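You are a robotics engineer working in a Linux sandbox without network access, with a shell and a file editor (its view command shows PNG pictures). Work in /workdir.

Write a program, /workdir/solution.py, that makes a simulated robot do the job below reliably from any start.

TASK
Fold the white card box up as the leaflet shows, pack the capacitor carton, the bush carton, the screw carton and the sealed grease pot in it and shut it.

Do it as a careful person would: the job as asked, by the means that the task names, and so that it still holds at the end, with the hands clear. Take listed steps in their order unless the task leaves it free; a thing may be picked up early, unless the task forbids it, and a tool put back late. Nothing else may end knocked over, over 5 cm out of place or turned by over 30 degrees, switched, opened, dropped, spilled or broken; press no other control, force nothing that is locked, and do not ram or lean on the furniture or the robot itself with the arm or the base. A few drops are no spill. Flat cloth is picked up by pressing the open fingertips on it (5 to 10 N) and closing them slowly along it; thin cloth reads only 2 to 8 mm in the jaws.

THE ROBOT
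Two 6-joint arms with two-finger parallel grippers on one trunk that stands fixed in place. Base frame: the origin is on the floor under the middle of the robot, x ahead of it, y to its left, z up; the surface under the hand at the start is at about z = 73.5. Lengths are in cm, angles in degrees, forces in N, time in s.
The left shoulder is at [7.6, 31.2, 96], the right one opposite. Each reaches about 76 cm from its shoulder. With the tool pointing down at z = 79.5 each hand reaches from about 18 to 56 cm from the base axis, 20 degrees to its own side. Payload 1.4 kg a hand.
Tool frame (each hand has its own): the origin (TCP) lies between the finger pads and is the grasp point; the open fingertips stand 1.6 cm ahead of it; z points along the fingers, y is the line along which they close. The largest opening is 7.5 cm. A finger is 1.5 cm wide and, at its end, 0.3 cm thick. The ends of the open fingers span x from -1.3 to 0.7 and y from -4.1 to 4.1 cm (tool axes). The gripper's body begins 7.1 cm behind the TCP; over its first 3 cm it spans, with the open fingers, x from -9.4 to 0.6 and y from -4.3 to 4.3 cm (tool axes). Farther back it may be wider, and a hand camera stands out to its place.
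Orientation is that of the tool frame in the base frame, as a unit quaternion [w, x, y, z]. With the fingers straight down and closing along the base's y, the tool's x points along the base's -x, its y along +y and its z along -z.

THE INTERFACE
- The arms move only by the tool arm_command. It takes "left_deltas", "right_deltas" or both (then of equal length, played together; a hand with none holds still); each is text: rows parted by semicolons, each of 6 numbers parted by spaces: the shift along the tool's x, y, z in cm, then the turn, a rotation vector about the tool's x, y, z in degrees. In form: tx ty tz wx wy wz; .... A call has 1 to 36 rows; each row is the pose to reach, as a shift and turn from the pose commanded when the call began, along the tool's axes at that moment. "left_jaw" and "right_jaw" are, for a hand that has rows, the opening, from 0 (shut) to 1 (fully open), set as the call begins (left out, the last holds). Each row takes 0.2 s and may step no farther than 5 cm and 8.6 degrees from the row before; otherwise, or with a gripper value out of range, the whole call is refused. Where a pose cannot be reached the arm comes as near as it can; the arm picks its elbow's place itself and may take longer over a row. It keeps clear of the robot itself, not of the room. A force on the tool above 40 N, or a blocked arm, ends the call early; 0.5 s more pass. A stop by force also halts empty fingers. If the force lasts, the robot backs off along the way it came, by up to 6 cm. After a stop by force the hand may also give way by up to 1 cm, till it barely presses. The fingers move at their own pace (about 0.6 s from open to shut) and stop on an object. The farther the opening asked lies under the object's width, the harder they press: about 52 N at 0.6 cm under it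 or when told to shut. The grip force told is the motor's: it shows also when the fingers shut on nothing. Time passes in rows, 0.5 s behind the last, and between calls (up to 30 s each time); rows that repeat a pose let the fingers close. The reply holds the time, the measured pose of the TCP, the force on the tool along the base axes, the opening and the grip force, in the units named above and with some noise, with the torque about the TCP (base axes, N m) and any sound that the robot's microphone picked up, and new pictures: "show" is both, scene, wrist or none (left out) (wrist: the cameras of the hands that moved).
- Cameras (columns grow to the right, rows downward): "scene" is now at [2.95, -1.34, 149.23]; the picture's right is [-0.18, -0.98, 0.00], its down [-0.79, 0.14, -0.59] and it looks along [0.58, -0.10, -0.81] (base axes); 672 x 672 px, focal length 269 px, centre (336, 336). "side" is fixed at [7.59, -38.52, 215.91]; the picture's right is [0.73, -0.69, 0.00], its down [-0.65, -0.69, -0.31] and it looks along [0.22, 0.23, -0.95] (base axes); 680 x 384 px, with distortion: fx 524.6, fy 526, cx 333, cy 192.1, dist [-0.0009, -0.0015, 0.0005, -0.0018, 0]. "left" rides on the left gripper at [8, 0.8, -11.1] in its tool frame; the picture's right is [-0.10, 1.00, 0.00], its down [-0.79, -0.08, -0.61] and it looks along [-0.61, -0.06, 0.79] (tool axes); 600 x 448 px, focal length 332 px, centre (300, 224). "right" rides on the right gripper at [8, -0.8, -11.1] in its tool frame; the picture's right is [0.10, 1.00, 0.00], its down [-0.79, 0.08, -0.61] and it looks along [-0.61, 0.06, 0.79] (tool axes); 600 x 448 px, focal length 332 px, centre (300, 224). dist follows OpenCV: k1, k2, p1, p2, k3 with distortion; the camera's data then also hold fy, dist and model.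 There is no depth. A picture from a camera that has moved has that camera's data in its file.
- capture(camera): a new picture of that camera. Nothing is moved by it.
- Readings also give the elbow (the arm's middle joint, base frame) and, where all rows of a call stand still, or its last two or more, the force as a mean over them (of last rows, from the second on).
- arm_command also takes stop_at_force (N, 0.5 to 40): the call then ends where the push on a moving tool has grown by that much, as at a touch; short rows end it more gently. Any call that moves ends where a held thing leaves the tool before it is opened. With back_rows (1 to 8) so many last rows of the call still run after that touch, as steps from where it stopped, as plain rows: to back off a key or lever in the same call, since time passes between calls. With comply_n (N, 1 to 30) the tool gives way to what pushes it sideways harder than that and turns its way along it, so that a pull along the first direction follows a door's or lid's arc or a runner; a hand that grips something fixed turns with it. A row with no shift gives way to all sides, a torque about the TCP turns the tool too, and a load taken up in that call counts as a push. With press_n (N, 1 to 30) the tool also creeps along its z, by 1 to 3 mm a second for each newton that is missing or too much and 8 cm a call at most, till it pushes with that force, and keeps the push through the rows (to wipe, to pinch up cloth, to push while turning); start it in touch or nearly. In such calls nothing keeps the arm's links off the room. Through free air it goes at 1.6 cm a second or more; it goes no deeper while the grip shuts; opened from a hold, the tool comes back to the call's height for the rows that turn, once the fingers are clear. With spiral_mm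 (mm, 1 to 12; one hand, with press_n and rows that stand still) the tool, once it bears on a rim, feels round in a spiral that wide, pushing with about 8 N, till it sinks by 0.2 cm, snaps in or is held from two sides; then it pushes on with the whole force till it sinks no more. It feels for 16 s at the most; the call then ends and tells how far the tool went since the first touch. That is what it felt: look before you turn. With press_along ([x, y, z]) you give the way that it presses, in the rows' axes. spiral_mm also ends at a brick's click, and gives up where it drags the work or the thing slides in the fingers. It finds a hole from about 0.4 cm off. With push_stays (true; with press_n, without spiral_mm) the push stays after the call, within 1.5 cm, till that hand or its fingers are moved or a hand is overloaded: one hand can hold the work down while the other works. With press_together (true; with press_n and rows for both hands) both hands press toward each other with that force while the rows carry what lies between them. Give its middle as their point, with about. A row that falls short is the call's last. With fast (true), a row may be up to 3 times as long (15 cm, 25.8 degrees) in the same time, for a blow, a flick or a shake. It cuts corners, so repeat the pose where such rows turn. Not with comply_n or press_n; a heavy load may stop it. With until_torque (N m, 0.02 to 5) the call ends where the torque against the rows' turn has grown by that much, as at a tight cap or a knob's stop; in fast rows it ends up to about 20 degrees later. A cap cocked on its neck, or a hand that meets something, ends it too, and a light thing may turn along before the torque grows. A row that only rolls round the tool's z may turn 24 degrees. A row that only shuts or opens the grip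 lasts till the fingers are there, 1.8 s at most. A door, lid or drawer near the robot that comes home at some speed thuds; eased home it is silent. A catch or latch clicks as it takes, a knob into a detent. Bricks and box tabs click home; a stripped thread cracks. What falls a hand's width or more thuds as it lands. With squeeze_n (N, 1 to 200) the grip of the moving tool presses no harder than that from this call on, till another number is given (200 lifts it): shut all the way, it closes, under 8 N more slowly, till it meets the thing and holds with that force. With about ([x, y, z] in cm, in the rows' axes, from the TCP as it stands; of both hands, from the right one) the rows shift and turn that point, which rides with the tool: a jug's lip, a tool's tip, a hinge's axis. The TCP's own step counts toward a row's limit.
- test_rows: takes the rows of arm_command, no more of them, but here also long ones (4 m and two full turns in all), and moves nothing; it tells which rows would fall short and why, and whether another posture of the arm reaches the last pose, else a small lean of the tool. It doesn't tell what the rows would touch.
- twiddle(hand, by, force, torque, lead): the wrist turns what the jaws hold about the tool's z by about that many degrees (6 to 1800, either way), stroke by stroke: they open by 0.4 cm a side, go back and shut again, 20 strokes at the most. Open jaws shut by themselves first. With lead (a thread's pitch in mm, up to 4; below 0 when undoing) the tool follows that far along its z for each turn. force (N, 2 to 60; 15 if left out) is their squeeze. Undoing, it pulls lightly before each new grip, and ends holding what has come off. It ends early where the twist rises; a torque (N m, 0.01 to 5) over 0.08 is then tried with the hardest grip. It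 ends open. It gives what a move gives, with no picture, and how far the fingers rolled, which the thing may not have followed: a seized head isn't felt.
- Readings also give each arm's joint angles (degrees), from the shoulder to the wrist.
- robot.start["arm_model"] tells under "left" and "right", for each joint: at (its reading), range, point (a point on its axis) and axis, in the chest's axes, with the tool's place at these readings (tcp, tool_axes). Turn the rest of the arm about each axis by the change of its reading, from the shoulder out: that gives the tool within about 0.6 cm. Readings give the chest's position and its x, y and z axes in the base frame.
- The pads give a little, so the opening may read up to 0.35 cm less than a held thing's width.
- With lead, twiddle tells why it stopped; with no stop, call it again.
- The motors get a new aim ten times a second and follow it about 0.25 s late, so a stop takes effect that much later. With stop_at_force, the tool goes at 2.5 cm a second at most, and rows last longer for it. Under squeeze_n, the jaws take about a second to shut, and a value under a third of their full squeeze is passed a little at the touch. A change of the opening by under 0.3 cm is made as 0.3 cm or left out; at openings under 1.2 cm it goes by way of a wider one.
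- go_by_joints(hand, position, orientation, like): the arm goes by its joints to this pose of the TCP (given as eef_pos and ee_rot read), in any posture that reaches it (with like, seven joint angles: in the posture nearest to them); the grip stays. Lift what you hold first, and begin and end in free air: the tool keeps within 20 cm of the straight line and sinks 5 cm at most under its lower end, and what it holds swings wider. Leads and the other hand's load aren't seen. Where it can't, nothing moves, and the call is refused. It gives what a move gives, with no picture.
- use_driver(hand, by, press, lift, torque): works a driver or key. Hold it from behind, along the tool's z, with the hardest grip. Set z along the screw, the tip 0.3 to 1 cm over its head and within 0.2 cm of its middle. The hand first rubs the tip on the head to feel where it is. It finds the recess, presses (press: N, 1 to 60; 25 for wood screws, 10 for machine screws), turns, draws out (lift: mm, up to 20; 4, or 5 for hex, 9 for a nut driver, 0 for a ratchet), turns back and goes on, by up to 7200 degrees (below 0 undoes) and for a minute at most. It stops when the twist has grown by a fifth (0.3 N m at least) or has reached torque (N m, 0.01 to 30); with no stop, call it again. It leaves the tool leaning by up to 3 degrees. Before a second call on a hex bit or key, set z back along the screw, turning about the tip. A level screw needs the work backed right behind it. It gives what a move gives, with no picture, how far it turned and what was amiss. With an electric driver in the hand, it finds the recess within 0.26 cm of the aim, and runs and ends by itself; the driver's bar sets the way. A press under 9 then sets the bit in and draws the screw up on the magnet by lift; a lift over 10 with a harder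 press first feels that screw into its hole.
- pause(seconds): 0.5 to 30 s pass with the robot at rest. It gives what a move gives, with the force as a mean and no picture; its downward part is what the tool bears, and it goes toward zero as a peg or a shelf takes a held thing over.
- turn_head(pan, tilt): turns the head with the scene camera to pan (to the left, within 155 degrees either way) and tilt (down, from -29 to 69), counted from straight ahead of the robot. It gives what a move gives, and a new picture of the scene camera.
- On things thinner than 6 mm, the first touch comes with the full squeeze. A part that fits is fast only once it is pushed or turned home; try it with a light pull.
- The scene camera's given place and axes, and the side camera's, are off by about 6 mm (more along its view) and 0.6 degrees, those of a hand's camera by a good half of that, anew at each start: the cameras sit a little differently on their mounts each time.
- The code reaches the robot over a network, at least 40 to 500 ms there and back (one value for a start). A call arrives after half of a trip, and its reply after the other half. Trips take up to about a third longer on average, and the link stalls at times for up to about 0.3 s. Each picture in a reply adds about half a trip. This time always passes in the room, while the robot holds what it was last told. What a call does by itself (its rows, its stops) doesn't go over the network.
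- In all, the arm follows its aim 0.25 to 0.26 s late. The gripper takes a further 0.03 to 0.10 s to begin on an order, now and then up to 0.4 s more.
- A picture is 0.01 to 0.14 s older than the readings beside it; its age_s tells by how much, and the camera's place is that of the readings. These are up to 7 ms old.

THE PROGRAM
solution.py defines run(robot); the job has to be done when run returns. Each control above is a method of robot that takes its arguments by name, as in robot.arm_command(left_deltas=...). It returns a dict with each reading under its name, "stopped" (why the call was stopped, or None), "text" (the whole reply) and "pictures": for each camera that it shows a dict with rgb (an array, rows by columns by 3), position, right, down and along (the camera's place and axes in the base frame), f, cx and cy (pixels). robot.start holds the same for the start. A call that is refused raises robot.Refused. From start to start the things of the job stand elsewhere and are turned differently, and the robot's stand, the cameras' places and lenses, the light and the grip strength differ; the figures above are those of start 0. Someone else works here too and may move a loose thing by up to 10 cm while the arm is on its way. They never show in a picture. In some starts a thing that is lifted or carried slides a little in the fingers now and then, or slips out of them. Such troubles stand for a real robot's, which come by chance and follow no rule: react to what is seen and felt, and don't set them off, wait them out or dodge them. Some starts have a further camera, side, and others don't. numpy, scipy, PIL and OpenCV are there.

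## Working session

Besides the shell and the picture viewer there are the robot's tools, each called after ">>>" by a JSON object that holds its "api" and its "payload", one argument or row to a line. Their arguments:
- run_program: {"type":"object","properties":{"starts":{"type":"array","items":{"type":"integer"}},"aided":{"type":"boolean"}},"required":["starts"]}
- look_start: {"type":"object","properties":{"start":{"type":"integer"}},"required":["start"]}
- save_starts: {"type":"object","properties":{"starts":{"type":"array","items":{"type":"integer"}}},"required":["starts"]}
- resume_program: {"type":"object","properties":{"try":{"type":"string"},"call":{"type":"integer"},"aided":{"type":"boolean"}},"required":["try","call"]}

Start 0 reads:
clock: 0.0
left_eef_pos: [32.08, 53.58, 94.89]
left_ee_rot: [0.001, -0.001, 1.0, 0.005]
left_ft_force: [0.3, -0.6, -0.2]
left_wrist_torque: [0.01, -0.03, 0.0]
left_opening: 7.49
left_gripper_force: 0.0
left_joint angles: [-37.6, 25.1, 0.0, 81.0, 73.6, 90.4, -37.5]
left_elbow: [16.49, 38.0, 119.89]
right_eef_pos: [32.09, -9.19, 94.81]
right_ee_rot: [0.0, -0.001, 1.0, 0.003]
right_ft_force: [0.5, -0.7, 0.3]
right_wrist_torque: [0.0, 0.0, 0.0]
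right_opening: 7.49
right_gripper_force: 0.0
right_joint angles: [34.2, 21.6, 0.0, 86.1, 72.2, 89.8, 34.1]
right_elbow: [15.7, -23.38, 120.59]
chest position: [-0.01, 0.01, 96.0]
chest axes: [[1.0, 0.0, 0.0], [0.0, 1.0, 0.0], [0.0, 0.0, 1.0]]
head pan, tilt: [-10.1, 53.8]
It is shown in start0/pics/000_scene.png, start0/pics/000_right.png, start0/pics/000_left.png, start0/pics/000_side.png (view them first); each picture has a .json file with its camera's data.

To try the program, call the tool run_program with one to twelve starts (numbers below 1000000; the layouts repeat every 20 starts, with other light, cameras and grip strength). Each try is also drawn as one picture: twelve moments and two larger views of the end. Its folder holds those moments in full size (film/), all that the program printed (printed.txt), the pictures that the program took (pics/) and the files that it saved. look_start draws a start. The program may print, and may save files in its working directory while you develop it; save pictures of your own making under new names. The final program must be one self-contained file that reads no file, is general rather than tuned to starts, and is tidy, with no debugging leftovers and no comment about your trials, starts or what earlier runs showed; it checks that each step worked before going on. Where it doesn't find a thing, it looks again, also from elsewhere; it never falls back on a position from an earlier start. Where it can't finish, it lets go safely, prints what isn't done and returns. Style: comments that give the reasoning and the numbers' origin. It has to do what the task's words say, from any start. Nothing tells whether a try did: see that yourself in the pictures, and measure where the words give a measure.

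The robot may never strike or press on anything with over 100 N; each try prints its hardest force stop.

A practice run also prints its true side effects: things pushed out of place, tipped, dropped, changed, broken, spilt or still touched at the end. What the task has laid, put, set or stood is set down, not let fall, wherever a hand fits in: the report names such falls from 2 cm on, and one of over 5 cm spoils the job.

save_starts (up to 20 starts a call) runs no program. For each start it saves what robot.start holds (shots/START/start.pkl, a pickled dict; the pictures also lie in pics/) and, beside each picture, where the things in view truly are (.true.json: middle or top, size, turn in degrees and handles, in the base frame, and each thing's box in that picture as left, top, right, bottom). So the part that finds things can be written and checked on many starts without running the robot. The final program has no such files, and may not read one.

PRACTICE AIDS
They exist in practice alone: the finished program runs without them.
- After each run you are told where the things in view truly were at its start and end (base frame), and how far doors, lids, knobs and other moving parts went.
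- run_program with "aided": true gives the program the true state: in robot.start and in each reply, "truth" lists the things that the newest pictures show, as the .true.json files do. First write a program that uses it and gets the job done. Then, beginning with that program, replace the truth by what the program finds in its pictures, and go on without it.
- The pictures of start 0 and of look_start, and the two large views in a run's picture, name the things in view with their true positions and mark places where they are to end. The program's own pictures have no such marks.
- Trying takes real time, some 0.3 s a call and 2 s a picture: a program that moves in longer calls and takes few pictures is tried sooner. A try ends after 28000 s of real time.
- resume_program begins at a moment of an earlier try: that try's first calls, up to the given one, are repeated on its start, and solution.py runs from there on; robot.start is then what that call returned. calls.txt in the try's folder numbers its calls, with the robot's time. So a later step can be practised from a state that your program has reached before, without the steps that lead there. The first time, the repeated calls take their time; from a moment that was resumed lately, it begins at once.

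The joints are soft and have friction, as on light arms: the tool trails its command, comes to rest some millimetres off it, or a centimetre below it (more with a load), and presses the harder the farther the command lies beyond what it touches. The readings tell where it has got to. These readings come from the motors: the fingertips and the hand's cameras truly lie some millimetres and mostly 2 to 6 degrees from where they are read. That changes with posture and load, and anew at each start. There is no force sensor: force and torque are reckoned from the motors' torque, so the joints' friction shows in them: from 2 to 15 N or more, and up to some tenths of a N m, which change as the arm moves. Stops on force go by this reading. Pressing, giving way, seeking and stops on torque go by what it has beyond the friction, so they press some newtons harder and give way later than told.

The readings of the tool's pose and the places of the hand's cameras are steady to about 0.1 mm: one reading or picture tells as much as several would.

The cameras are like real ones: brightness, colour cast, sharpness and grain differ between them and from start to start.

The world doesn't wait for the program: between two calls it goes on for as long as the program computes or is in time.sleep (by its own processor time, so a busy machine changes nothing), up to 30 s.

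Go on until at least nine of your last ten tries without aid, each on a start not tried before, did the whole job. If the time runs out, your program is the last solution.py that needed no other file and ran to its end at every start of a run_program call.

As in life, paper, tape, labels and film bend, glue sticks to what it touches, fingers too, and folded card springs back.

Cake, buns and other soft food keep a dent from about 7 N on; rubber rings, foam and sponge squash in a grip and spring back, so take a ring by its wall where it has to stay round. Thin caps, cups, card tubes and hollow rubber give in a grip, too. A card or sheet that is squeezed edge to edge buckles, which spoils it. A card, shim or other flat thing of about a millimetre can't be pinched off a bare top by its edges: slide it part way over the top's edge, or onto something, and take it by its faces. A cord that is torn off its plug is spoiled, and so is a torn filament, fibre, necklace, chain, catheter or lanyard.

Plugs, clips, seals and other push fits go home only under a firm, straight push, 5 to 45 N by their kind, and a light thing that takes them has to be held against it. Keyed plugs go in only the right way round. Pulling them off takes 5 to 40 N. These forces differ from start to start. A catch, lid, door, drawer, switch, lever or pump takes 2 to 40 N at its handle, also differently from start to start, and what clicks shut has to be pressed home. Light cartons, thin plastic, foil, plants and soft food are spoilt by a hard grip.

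```bash
cd /workdir; ls -laR . | head -60; nproc; free -g; python3 -c "import cv2, scipy, numpy; print(cv2.__version__, scipy.__version__, numpy.__version__)"
```

```text
.:
total 16
drwxr-xr-x  4 agent agent 4096 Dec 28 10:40 .
drwxr-xr-x 22 root  root  4096 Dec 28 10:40 ..
drwxr-xr-x  2 agent agent 4096 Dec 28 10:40 pics
drwxr-xr-x  3 agent agent 4096 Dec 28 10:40 start0

./pics:
total 8
drwxr-xr-x 2 agent agent 4096 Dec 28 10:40 .
drwxr-xr-x 4 agent agent 4096 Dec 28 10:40 ..

./start0:
total 12
drwxr-xr-x 3 agent agent 4096 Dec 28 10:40 .
drwxr-xr-x 4 agent agent 4096 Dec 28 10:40 ..
drwxr-xr-x 2 agent agent 4096 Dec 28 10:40 pics

./start0/pics:
total 1844
drwxr-xr-x 2 agent agent   4096 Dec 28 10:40 .
drwxr-xr-x 3 agent agent   4096 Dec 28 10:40 ..
-rw-r--r-- 1 agent agent    197 Jan  1  1970 000_left.json
-rw-r--r-- 1 agent agent 384118 Jan  1  1970 000_left.png
-rw-r--r-- 1 agent agent    196 Jan  1  1970 000_right.json
-rw-r--r-- 1 agent agent 380658 Jan  1  1970 000_right.png
-rw-r--r-- 1 agent agent    195 Jan  1  1970 000_scene.json
-rw-r--r-- 1 agent agent 646726 Jan  1  1970 000_scene.png
-rw-r--r-- 1 agent agent    276 Jan  1  1970 000_side.json
-rw-r--r-- 1 agent agent 446788 Jan  1  1970 000_side.png
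2
               total        used        free      shared  buff/cache   available
Mem:               3           0           3           0           0           3
Swap:              0           0           0
4.12.0 1.16.1 2.3.5
```

View /workdir/start0/pics/000_scene.png

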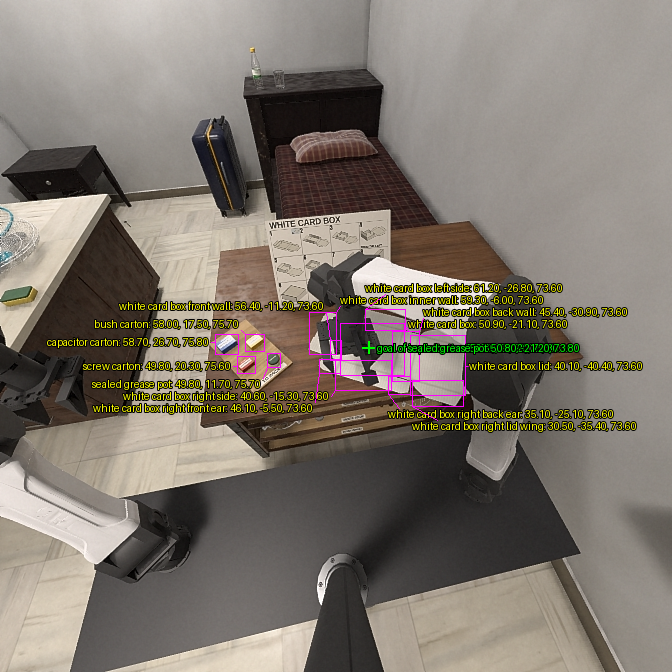

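View /workdir/start0/pics/000_right.png

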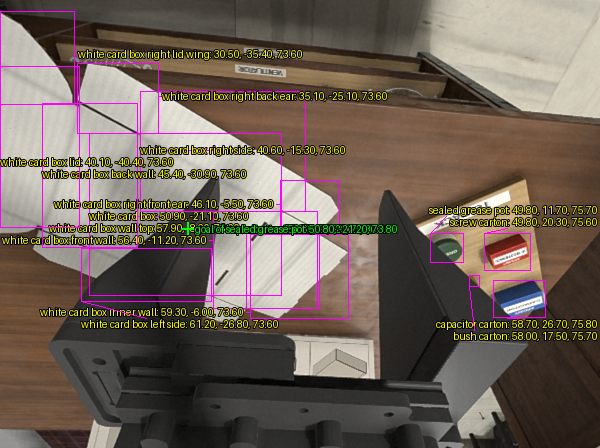

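View /workdir/start0/pics/000_left.png

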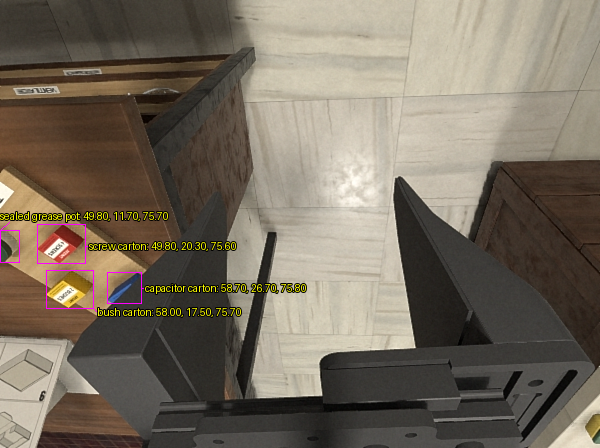

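View /workdir/start0/pics/000_side.png

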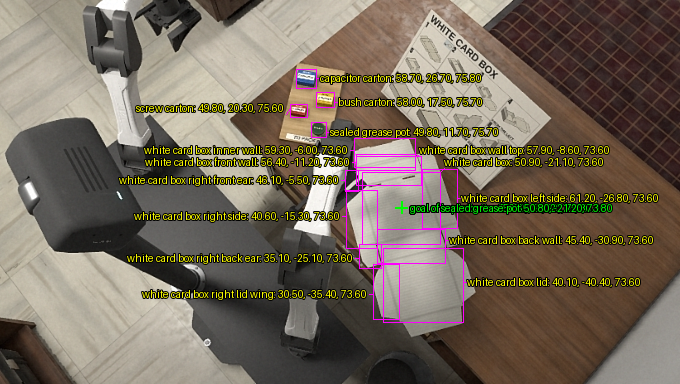

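>>> {"api": "save_starts", "payload": {
  "starts": [0,1,2,3,4,5,6,7,8,9,10,11,12,13,14,15,16,17,18,19]
}}

```text
shots/0: start.pkl, pics/000_scene.true.json, pics/000_right.true.json, pics/000_left.true.json, pics/000_side.true.json
shots/1: start.pkl, pics/000_scene.true.json, pics/000_right.true.json, pics/000_left.true.json, pics/000_side.true.json
shots/2: start.pkl, pics/000_scene.true.json, pics/000_right.true.json, pics/000_left.true.json, pics/000_side.true.json
shots/3: start.pkl, pics/000_scene.true.json, pics/000_right.true.json, pics/000_left.true.json, pics/000_side.true.json
shots/4: start.pkl, pics/000_scene.true.json, pics/000_right.true.json, pics/000_left.true.json, pics/000_side.true.json
shots/5: start.pkl, pics/000_scene.true.json, pics/000_right.true.json, pics/000_left.true.json, pics/000_side.true.json
shots/6: start.pkl, pics/000_scene.true.json, pics/000_right.true.json, pics/000_left.true.json, pics/000_side.true.json
shots/7: start.pkl, pics/000_scene.true.json, pics/000_right.true.json, pics/000_left.true.json, pics/000_side.true.json
shots/8: start.pkl, pics/000_scene.true.json, pics/000_right.true.json, pics/000_left.true.json, pics/000_side.true.json
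shots/9: start.pkl, pics/000_scene.true.json, pics/000_right.true.json, pics/000_left.true.json, pics/000_side.true.json
shots/10: start.pkl, pics/000_scene.true.json, pics/000_right.true.json, pics/000_left.true.json, pics/000_side.true.json
shots/11: start.pkl, pics/000_scene.true.json, pics/000_right.true.json, pics/000_left.true.json, pics/000_side.true.json
shots/12: start.pkl, pics/000_scene.true.json, pics/000_right.true.json, pics/000_left.true.json, pics/000_side.true.json
shots/13: start.pkl, pics/000_scene.true.json, pics/000_right.true.json, pics/000_left.true.json, pics/000_side.true.json
shots/14: start.pkl, pics/000_scene.true.json, pics/000_right.true.json, pics/000_left.true.json, pics/000_side.true.json
shots/15: start.pkl, pics/000_scene.true.json, pics/000_right.true.json, pics/000_left.true.json, pics/000_side.true.json
shots/16: start.pkl, pics/000_scene.true.json, pics/000_right.true.json, pics/000_left.true.json, pics/000_side.true.json
shots/17: start.pkl, pics/000_scene.true.json, pics/000_right.true.json, pics/000_left.true.json, pics/000_side.true.json
shots/18: start.pkl, pics/000_scene.true.json, pics/000_right.true.json, pics/000_left.true.json, pics/000_side.true.json
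shots/19: start.pkl, pics/000_scene.true.json, pics/000_right.true.json, pics/000_left.true.json, pics/000_side.true.json
```

```bash
cd /workdir; cat start0/pics/*.json; ls -R shots | head -40
```

```text
{"position": [24.08, 54.16, 105.99], "right": [0.0943, 0.9955, 0.0085], "down": [0.7859, -0.0796, 0.6133], "along": [0.6111, -0.0511, -0.7898], "f": 331.5, "cx": 300.0, "cy": 224.0, "age_s": 0.125}{"position": [24.05, -10.06, 105.82], "right": [-0.1014, 0.9948, 0.0032], "down": [0.7862, 0.0781, 0.613], "along": [0.6096, 0.0646, -0.7901], "f": 331.5, "cx": 300.0, "cy": 224.0, "age_s": 0.123}{"position": [2.95, -1.34, 149.23], "right": [-0.1751, -0.9845, 0.0], "down": [-0.7948, 0.1414, -0.5901], "along": [0.581, -0.1034, -0.8073], "f": 269.4, "cx": 336.0, "cy": 336.0, "age_s": 0.102}{"position": [7.59, -38.52, 215.91], "right": [0.7262, -0.6875, 0.0], "down": [-0.6529, -0.6896, -0.3134], "along": [0.2155, 0.2276, -0.9496], "f": 524.6, "cx": 333.0, "cy": 192.1, "fy": 526.0, "dist": [-0.0009, -0.0015, 0.0005, -0.0018, 0], "model": "radial", "age_s": 0.129}shots:
0
1
10
11
12
13
14
15
16
17
18
19
2
3
4
5
6
7
8
9

shots/0:
pics
start.pkl

shots/0/pics:
000_left.json
000_left.png
000_left.true.json
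000_right.json
000_right.png
000_right.true.json
000_scene.json
000_scene.png
000_scene.true.json
000_side.json
000_side.png
000_side.true.json
```

```bash
cd /workdir; python3 -c "
import pickle, json
d=pickle.load(open('shots/0/start.pkl','rb'))
for k,v in d.items():
    if k=='pictures':
        print(k, {c:{a:(b.shape if a=='rgb' else b) for a,b in p.items()} for c,p in v.items()})
    else: print(k, v)
"; for c in scene side right; do echo; python3 -c "
import json
d=json.load(open('shots/0/pics/000_$c.true.json'))
for x in (d if isinstance(d,list) else [d]): print(x)
"; done
```

```text
stopped None
text clock: 0.0
left_eef_pos: [32.08, 53.58, 94.89]
left_ee_rot: [0.001, -0.001, 1.0, 0.005]
left_ft_force: [0.3, -0.6, -0.2]
left_wrist_torque: [0.01, -0.03, 0.0]
left_opening: 7.49
left_gripper_force: 0.0
left_joint angles: [-37.6, 25.1, 0.0, 81.0, 73.6, 90.4, -37.5]
left_elbow: [16.49, 38.0, 119.89]
right_eef_pos: [32.09, -9.19, 94.81]
right_ee_rot: [0.0, -0.001, 1.0, 0.003]
right_ft_force: [0.5, -0.7, 0.3]
right_wrist_torque: [0.0, 0.0, 0.0]
right_opening: 7.49
right_gripper_force: 0.0
right_joint angles: [34.2, 21.6, 0.0, 86.1, 72.2, 89.8, 34.1]
right_elbow: [15.7, -23.38, 120.59]
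chest position: [-0.01, 0.01, 96.0]
chest axes: [[1.0, 0.0, 0.0], [0.0, 1.0, 0.0], [0.0, 0.0, 1.0]]
head pan, tilt: [-10.1, 53.8]
clock 0.0
left_eef_pos [32.08, 53.58, 94.89]
left_ee_rot [0.001, -0.001, 1.0, 0.005]
left_ft_force [0.3, -0.6, -0.2]
left_wrist_torque [0.01, -0.03, 0.0]
left_opening 7.49
left_gripper_force 0.0
left_joint angles [-37.6, 25.1, 0.0, 81.0, 73.6, 90.4, -37.5]
left_elbow [16.49, 38.0, 119.89]
right_eef_pos [32.09, -9.19, 94.81]
right_ee_rot [0.0, -0.001, 1.0, 0.003]
right_ft_force [0.5, -0.7, 0.3]
right_wrist_torque [0.0, 0.0, 0.0]
right_opening 7.49
right_gripper_force 0.0
right_joint angles [34.2, 21.6, 0.0, 86.1, 72.2, 89.8, 34.1]
right_elbow [15.7, -23.38, 120.59]
chest position [-0.01, 0.01, 96.0]
chest axes [[1.0, 0.0, 0.0], [0.0, 1.0, 0.0], [0.0, 0.0, 1.0]]
head pan, tilt [-10.1, 53.8]
pictures {'scene': {'position': array([  2.95,  -1.34, 149.23]), 'right': array([-0.1751, -0.9845,  0.    ]), 'down': array([-0.7948,  0.1414, -0.5901]), 'along': array([ 0.581 , -0.1034, -0.8073]), 'f': 269.4, 'cx': 336.0, 'cy': 336.0, 'age_s': 0.102, 'rgb': (672, 672, 3)}, 'right': {'position': array([ 24.05, -10.06, 105.82]), 'right': array([-0.1014,  0.9948,  0.0032]), 'down': array([0.7862, 0.0781, 0.613 ]), 'along': array([ 0.6096,  0.0646, -0.7901]), 'f': 331.5, 'cx': 300.0, 'cy': 224.0, 'age_s': 0.123, 'rgb': (448, 600, 3)}, 'left': {'position': array([ 24.08,  54.16, 105.99]), 'right': array([0.0943, 0.9955, 0.0085]), 'down': array([ 0.7859, -0.0796,  0.6133]), 'along': array([ 0.6111, -0.0511, -0.7898]), 'f': 331.5, 'cx': 300.0, 'cy': 224.0, 'age_s': 0.125, 'rgb': (448, 600, 3)}, 'side': {'position': array([  7.59, -38.52, 215.91]), 'right': array([ 0.7262, -0.6875,  0.    ]), 'down': array([-0.6529, -0.6896, -0.3134]), 'along': array([ 0.2155,  0.2276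, -0.9496]), 'f': 524.6, 'cx': 333.0, 'cy': 192.1, 'fy': 526.0, 'dist': array([-0.0009, -0.0015,  0.0005, -0.0018,  0.    ]), 'model': 'radial', 'age_s': 0.129, 'rgb': (384, 680, 3)}}
arm_model {'left': {'at': [-37.58, 25.07, 0.0, 80.96, 73.57, 90.4, -37.5], 'range': [[-148.0, 173.0], [-88.0, 118.0], [0.0, 0.0], [2.0, 175.0], [-88.0, 88.0], [2.0, 178.0], [-118.0, 118.0]], 'point': [[6.0, 30.0, -4.09], [7.59, 31.22, 0.0], [7.59, 31.22, 0.0], [16.45, 38.04, 23.91], [36.43, 53.41, 22.92], [39.6, 55.85, 15.54], [36.47, 53.48, 11.99]], 'axis': [[0.0, 0.0, -1.0], [-0.6099, 0.7925, 0.0], [0.0, 0.0, 0.0], [-0.6099, 0.7925, 0.0], [-0.6099, 0.7925, 0.0], [0.7925, 0.6099, 0.007], [-0.0013, -0.0098, 1.0]], 'slides': [False, False, False, False, False, False, False], 'tcp': [32.09, 53.6, -1.12], 'tool_axes': [[-1.0, -0.0015, -0.0013], [-0.0015, 1.0, 0.0098], [0.0013, 0.0098, -1.0]]}, 'right': {'at': [34.25, 21.57, 0.0, 86.12, 72.15, 89.77, 34.14], 'range': [[-148.0, 173.0], [-88.0, 118.0], [0.0, 0.0], [2.0, 175.0], [-88.0, 88.0], [2.0, 178.0], [-118.0, 118.0]], 'point': [[6.0, -30.0, -4.09], [7.65, -28.87, 0.0], [7.65, -28.87, 0.0], [15.67, -23.41, 24.55], [36.48, -9.25, 22.82], [39.76, -7.02, 15.43], [36.49, -9.22, 11.89]], 'axis': [[0.0, 0.0, 1.0], [-0.5628, 0.8266, 0.0], [0.0, 0.0, 0.0], [-0.5628, 0.8266, 0.0], [-0.5628, 0.8266, 0.0], [-0.8266, -0.5628, -0.0028], [0.0, 0.0049, -1.0]], 'slides': [False, False, False, False, False, False, False], 'tcp': [32.09, -9.17, -1.21], 'tool_axes': [[-1.0, -0.002, 0.0], [-0.002, 1.0, 0.0049], [0.0, 0.0049, -1.0]]}}

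{'time_s': 0.0, 'things': [{'name': 'white card box', 'centre': [50.9, -21.1, 73.6], 'size': [18.3, 17.3, 0.3], 'yaw': 151.0, 'tilt': 0, 'foot_top_z': [73.5, 73.8], 'box': [340, 323, 404, 375]}, {'name': 'capacitor carton', 'centre': [58.7, 26.7, 75.8], 'size': [5.6, 4.0, 2.2], 'yaw': -54.0, 'tilt': 0, 'foot_top_z': [74.7, 76.9], 'box': [215, 334, 238, 354]}, {'name': 'white card box inside', 'top': [50.8, -21.2, 73.8], 'size': [15.6, 13.6], 'yaw': 151.0}, {'name': 'bush carton', 'centre': [58.0, 17.5, 75.7], 'size': [4.8, 3.4, 2.0], 'yaw': -54.0, 'tilt': 0, 'foot_top_z': [74.7, 76.7], 'box': [245, 334, 264, 351]}, {'name': 'screw carton', 'centre': [49.8, 20.3, 75.6], 'size': [4.4, 3.0, 1.8], 'yaw': -54.0, 'tilt': 0, 'foot_top_z': [74.7, 76.5], 'box': [237, 356, 255, 373]}, {'name': 'sealed grease pot', 'centre': [49.8, 11.7, 75.7], 'size': [4.0, 4.0, 2.1], 'yaw': -54.0, 'tilt': 0, 'foot_top_z': [74.7, 76.8], 'box': [267, 353, 280, 367]}, {'name': 'white card box right side', 'centre': [40.6, -15.3, 73.6], 'moves': 'turns', 'axis': [0.49, 0.87, 0.0], 'pivot': [42.9, -16.6, 73.6], 'now': 0.0, 'shut_open': [90.0, 0.0], 'box': [335, 360, 391, 390]}, {'name': 'white card box right front ear', 'centre': [46.1, -5.5, 73.6], 'handles': [[47.6, -3.7, 73.6]], 'moves': 'turns', 'axis': [0.87, -0.49, 0.0], 'pivot': [44.6, -8.0, 73.6], 'now': -0.0, 'shut_open': [90.0, 0.0], 'box': [319, 359, 340, 373]}, {'name': 'white card box right back ear', 'centre': [35.1, -25.1, 73.6], 'handles': [[34.4, -27.3, 73.6]], 'moves': 'turns', 'axis': [-0.87, 0.49, 0.0], 'pivot': [36.5, -22.5, 73.6], 'now': 0.0, 'shut_open': [90.0, 0.0], 'box': [388, 376, 410, 394]}, {'name': 'white card box front wall', 'centre': [56.4, -11.2, 73.6], 'moves': 'turns', 'axis': [0.87, -0.49, 0.0], 'pivot': [55.1, -13.5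, 73.6], 'now': -0.0, 'shut_open': [90.0, 0.0], 'box': [330, 340, 341, 360]}, {'name': 'white card box back wall', 'centre': [45.4, -30.9, 73.6], 'moves': 'turns', 'axis': [-0.87, 0.49, 0.0], 'pivot': [46.7, -28.6, 73.6], 'now': -0.0, 'shut_open': [90.0, 0.0], 'box': [392, 331, 419, 381]}, {'name': 'white card box wall top', 'centre': [57.9, -8.6, 73.6], 'moves': 'turns', 'axis': [0.87, -0.49, 0.0], 'pivot': [57.7, -8.9, 73.6], 'now': -0.0, 'shut_open': [90.0, 0.0]}, {'name': 'white card box right lid wing', 'centre': [30.5, -35.4, 73.6], 'handles': [[28.5, -35.7, 73.6]], 'moves': 'turns', 'axis': [0.49, 0.87, 0.0], 'pivot': [32.5, -36.1, 73.6], 'now': 0.0, 'shut_open': [90.0, 0.0], 'box': [412, 380, 463, 406]}, {'name': 'white card box inner wall', 'centre': [59.3, -6.0, 73.6], 'handles': [[60.2, -4.4, 73.6]], 'moves': 'turns', 'axis': [0.87, -0.49, 0.0], 'pivot': [58.1, -8.3, 73.6], 'now': -0.0, 'shut_open': [90.0, 0.0], 'box': [309, 312, 336, 354]}, {'name': 'white card box lid', 'centre': [40.1, -40.4, 73.6], 'moves': 'turns', 'axis': [-0.87, 0.49, 0.0], 'pivot': [44.1, -33.2, 73.6], 'now': -0.0, 'shut_open': [90.0, 0.0], 'box': [410, 335, 465, 395]}, {'name': 'white card box left side', 'centre': [61.2, -26.8, 73.6], 'moves': 'turns', 'axis': [-0.49, -0.87, 0.0], 'pivot': [58.9, -25.5, 73.6], 'now': -0.0, 'shut_open': [90.0, 0.0], 'box': [365, 309, 405, 330]}]}

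{'time_s': 0.0, 'things': [{'name': 'white card box', 'centre': [50.9, -21.1, 73.6], 'size': [18.3, 17.3, 0.3], 'yaw': 151.0, 'tilt': 0, 'foot_top_z': [73.5, 73.8], 'box': [362, 172, 440, 244]}, {'name': 'capacitor carton', 'centre': [58.7, 26.7, 75.8], 'size': [5.6, 4.0, 2.2], 'yaw': -54.0, 'tilt': 0, 'foot_top_z': [74.7, 76.9], 'box': [296, 69, 316, 88]}, {'name': 'white card box inside', 'top': [50.8, -21.2, 73.8], 'size': [15.6, 13.6], 'yaw': 151.0}, {'name': 'bush carton', 'centre': [58.0, 17.5, 75.7], 'size': [4.8, 3.4, 2.0], 'yaw': -54.0, 'tilt': 0, 'foot_top_z': [74.7, 76.7], 'box': [316, 92, 334, 107]}, {'name': 'screw carton', 'centre': [49.8, 20.3, 75.6], 'size': [4.4, 3.0, 1.8], 'yaw': -54.0, 'tilt': 0, 'foot_top_z': [74.7, 76.5], 'box': [290, 104, 307, 117]}, {'name': 'sealed grease pot', 'centre': [49.8, 11.7, 75.7], 'size': [4.0, 4.0, 2.1], 'yaw': -54.0, 'tilt': 0, 'foot_top_z': [74.7, 76.8], 'box': [311, 122, 326, 137]}, {'name': 'white card box right side', 'centre': [40.6, -15.3, 73.6], 'moves': 'turns', 'axis': [0.49, 0.87, 0.0], 'pivot': [42.9, -16.6, 73.6], 'now': 0.0, 'shut_open': [90.0, 0.0], 'box': [346, 190, 377, 248]}, {'name': 'white card box right front ear', 'centre': [46.1, -5.5, 73.6], 'handles': [[47.6, -3.7, 73.6]], 'moves': 'turns', 'axis': [0.87, -0.49, 0.0], 'pivot': [44.6, -8.0, 73.6], 'now': -0.0, 'shut_open': [90.0, 0.0], 'box': [345, 170, 358, 191]}, {'name': 'white card box right back ear', 'centre': [35.1, -25.1, 73.6], 'handles': [[34.4, -27.3, 73.6]], 'moves': 'turns', 'axis': [-0.87, 0.49, 0.0], 'pivot': [36.5, -22.5, 73.6], 'now': 0.0, 'shut_open': [90.0, 0.0], 'box': [359, 244, 381, 268]}, {'name': 'white card box front wall', 'centre': [56.4, -11.2, 73.6], 'moves': 'turns', 'axis': [0.87, -0.49, 0.0], 'pivot': [55.1, -13.5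, 73.6], 'now': -0.0, 'shut_open': [90.0, 0.0], 'box': [356, 156, 421, 185]}, {'name': 'white card box back wall', 'centre': [45.4, -30.9, 73.6], 'moves': 'turns', 'axis': [-0.87, 0.49, 0.0], 'pivot': [46.7, -28.6, 73.6], 'now': -0.0, 'shut_open': [90.0, 0.0], 'box': [377, 229, 445, 263]}, {'name': 'white card box wall top', 'centre': [57.9, -8.6, 73.6], 'moves': 'turns', 'axis': [0.87, -0.49, 0.0], 'pivot': [57.7, -8.9, 73.6], 'now': -0.0, 'shut_open': [90.0, 0.0], 'box': [356, 154, 415, 170]}, {'name': 'white card box right lid wing', 'centre': [30.5, -35.4, 73.6], 'handles': [[28.5, -35.7, 73.6]], 'moves': 'turns', 'axis': [0.49, 0.87, 0.0], 'pivot': [32.5, -36.1, 73.6], 'now': 0.0, 'shut_open': [90.0, 0.0], 'box': [373, 264, 399, 319]}, {'name': 'white card box inner wall', 'centre': [59.3, -6.0, 73.6], 'handles': [[60.2, -4.4, 73.6]], 'moves': 'turns', 'axis': [0.87, -0.49, 0.0], 'pivot': [58.1, -8.3, 73.6], 'now': -0.0, 'shut_open': [90.0, 0.0], 'box': [354, 138, 415, 167]}, {'name': 'white card box lid', 'centre': [40.1, -40.4, 73.6], 'moves': 'turns', 'axis': [-0.87, 0.49, 0.0], 'pivot': [44.1, -33.2, 73.6], 'now': -0.0, 'shut_open': [90.0, 0.0], 'box': [383, 248, 463, 322]}, {'name': 'white card box left side', 'centre': [61.2, -26.8, 73.6], 'moves': 'turns', 'axis': [-0.49, -0.87, 0.0], 'pivot': [58.9, -25.5, 73.6], 'now': -0.0, 'shut_open': [90.0, 0.0], 'box': [422, 169, 457, 228]}]}

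{'time_s': 0.0, 'things': [{'name': 'white card box', 'centre': [50.9, -21.1, 73.6], 'size': [18.3, 17.3, 0.3], 'yaw': 151.0, 'tilt': 0, 'foot_top_z': [73.5, 73.8], 'box': [89, 133, 281, 295]}, {'name': 'capacitor carton', 'centre': [58.7, 26.7, 75.8], 'size': [5.6, 4.0, 2.2], 'yaw': -54.0, 'tilt': 0, 'foot_top_z': [74.7, 76.9], 'box': [493, 280, 545, 317]}, {'name': 'white card box inside', 'top': [50.8, -21.2, 73.8], 'size': [15.6, 13.6], 'yaw': 151.0}, {'name': 'bush carton', 'centre': [58.0, 17.5, 75.7], 'size': [4.8, 3.4, 2.0], 'yaw': -54.0, 'tilt': 0, 'foot_top_z': [74.7, 76.7], 'box': [469, 275, 479, 286]}, {'name': 'screw carton', 'centre': [49.8, 20.3, 75.6], 'size': [4.4, 3.0, 1.8], 'yaw': -54.0, 'tilt': 0, 'foot_top_z': [74.7, 76.5], 'box': [484, 233, 530, 270]}, {'name': 'sealed grease pot', 'centre': [49.8, 11.7, 75.7], 'size': [4.0, 4.0, 2.1], 'yaw': -54.0, 'tilt': 0, 'foot_top_z': [74.7, 76.8], 'box': [430, 233, 463, 262]}, {'name': 'white card box right side', 'centre': [40.6, -15.3, 73.6], 'moves': 'turns', 'axis': [0.49, 0.87, 0.0], 'pivot': [42.9, -16.6, 73.6], 'now': 0.0, 'shut_open': [90.0, 0.0], 'box': [140, 91, 305, 211]}, {'name': 'white card box right front ear', 'centre': [46.1, -5.5, 73.6], 'handles': [[47.6, -3.7, 73.6]], 'moves': 'turns', 'axis': [0.87, -0.49, 0.0], 'pivot': [44.6, -8.0, 73.6], 'now': -0.0, 'shut_open': [90.0, 0.0], 'box': [280, 180, 339, 231]}, {'name': 'white card box right back ear', 'centre': [35.1, -25.1, 73.6], 'handles': [[34.4, -27.3, 73.6]], 'moves': 'turns', 'axis': [-0.87, 0.49, 0.0], 'pivot': [36.5, -22.5, 73.6], 'now': 0.0, 'shut_open': [90.0, 0.0], 'box': [77, 63, 158, 133]}, {'name': 'white card box front wall', 'centre': [56.4, -11.2, 73.6], 'moves': 'turns', 'axis': [0.87, -0.49, 0.0], 'pivot': [55.1, -13.5,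 73.6], 'now': -0.0, 'shut_open': [90.0, 0.0], 'box': [213, 211, 317, 308]}, {'name': 'white card box back wall', 'centre': [45.4, -30.9, 73.6], 'moves': 'turns', 'axis': [-0.87, 0.49, 0.0], 'pivot': [46.7, -28.6, 73.6], 'now': -0.0, 'shut_open': [90.0, 0.0], 'box': [42, 103, 137, 247]}, {'name': 'white card box wall top', 'centre': [57.9, -8.6, 73.6], 'moves': 'turns', 'axis': [0.87, -0.49, 0.0], 'pivot': [57.7, -8.9, 73.6], 'now': -0.0, 'shut_open': [90.0, 0.0], 'box': [246, 232, 319, 308]}, {'name': 'white card box right lid wing', 'centre': [30.5, -35.4, 73.6], 'handles': [[28.5, -35.7, 73.6]], 'moves': 'turns', 'axis': [0.49, 0.87, 0.0], 'pivot': [32.5, -36.1, 73.6], 'now': 0.0, 'shut_open': [90.0, 0.0], 'box': [0, 11, 74, 104]}, {'name': 'white card box inner wall', 'centre': [59.3, -6.0, 73.6], 'handles': [[60.2, -4.4, 73.6]], 'moves': 'turns', 'axis': [0.87, -0.49, 0.0], 'pivot': [58.1, -8.3, 73.6], 'now': -0.0, 'shut_open': [90.0, 0.0], 'box': [250, 234, 348, 318]}, {'name': 'white card box lid', 'centre': [40.1, -40.4, 73.6], 'moves': 'turns', 'axis': [-0.87, 0.49, 0.0], 'pivot': [44.1, -33.2, 73.6], 'now': -0.0, 'shut_open': [90.0, 0.0], 'box': [0, 66, 79, 227]}, {'name': 'white card box left side', 'centre': [61.2, -26.8, 73.6], 'moves': 'turns', 'axis': [-0.49, -0.87, 0.0], 'pivot': [58.9, -25.5, 73.6], 'now': -0.0, 'shut_open': [90.0, 0.0], 'box': [81, 248, 211, 301]}]}
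```

```bash
cd /workdir; mkdir -p tmp; python3 -c "
from PIL import Image
ims=[Image.open(f'shots/{i}/pics/000_scene.png') for i in range(20)]
for k in range(2):
    W=Image.new('RGB',(4*450,3*330))
    for j,i in enumerate(range(k*10,k*10+10)):
        W.paste(ims[i].crop((111,150,561,480)),((j%4)*450,(j//4)*330))
    W.save(f'tmp/all{k}.png')
"
```

```text
(no output)
```

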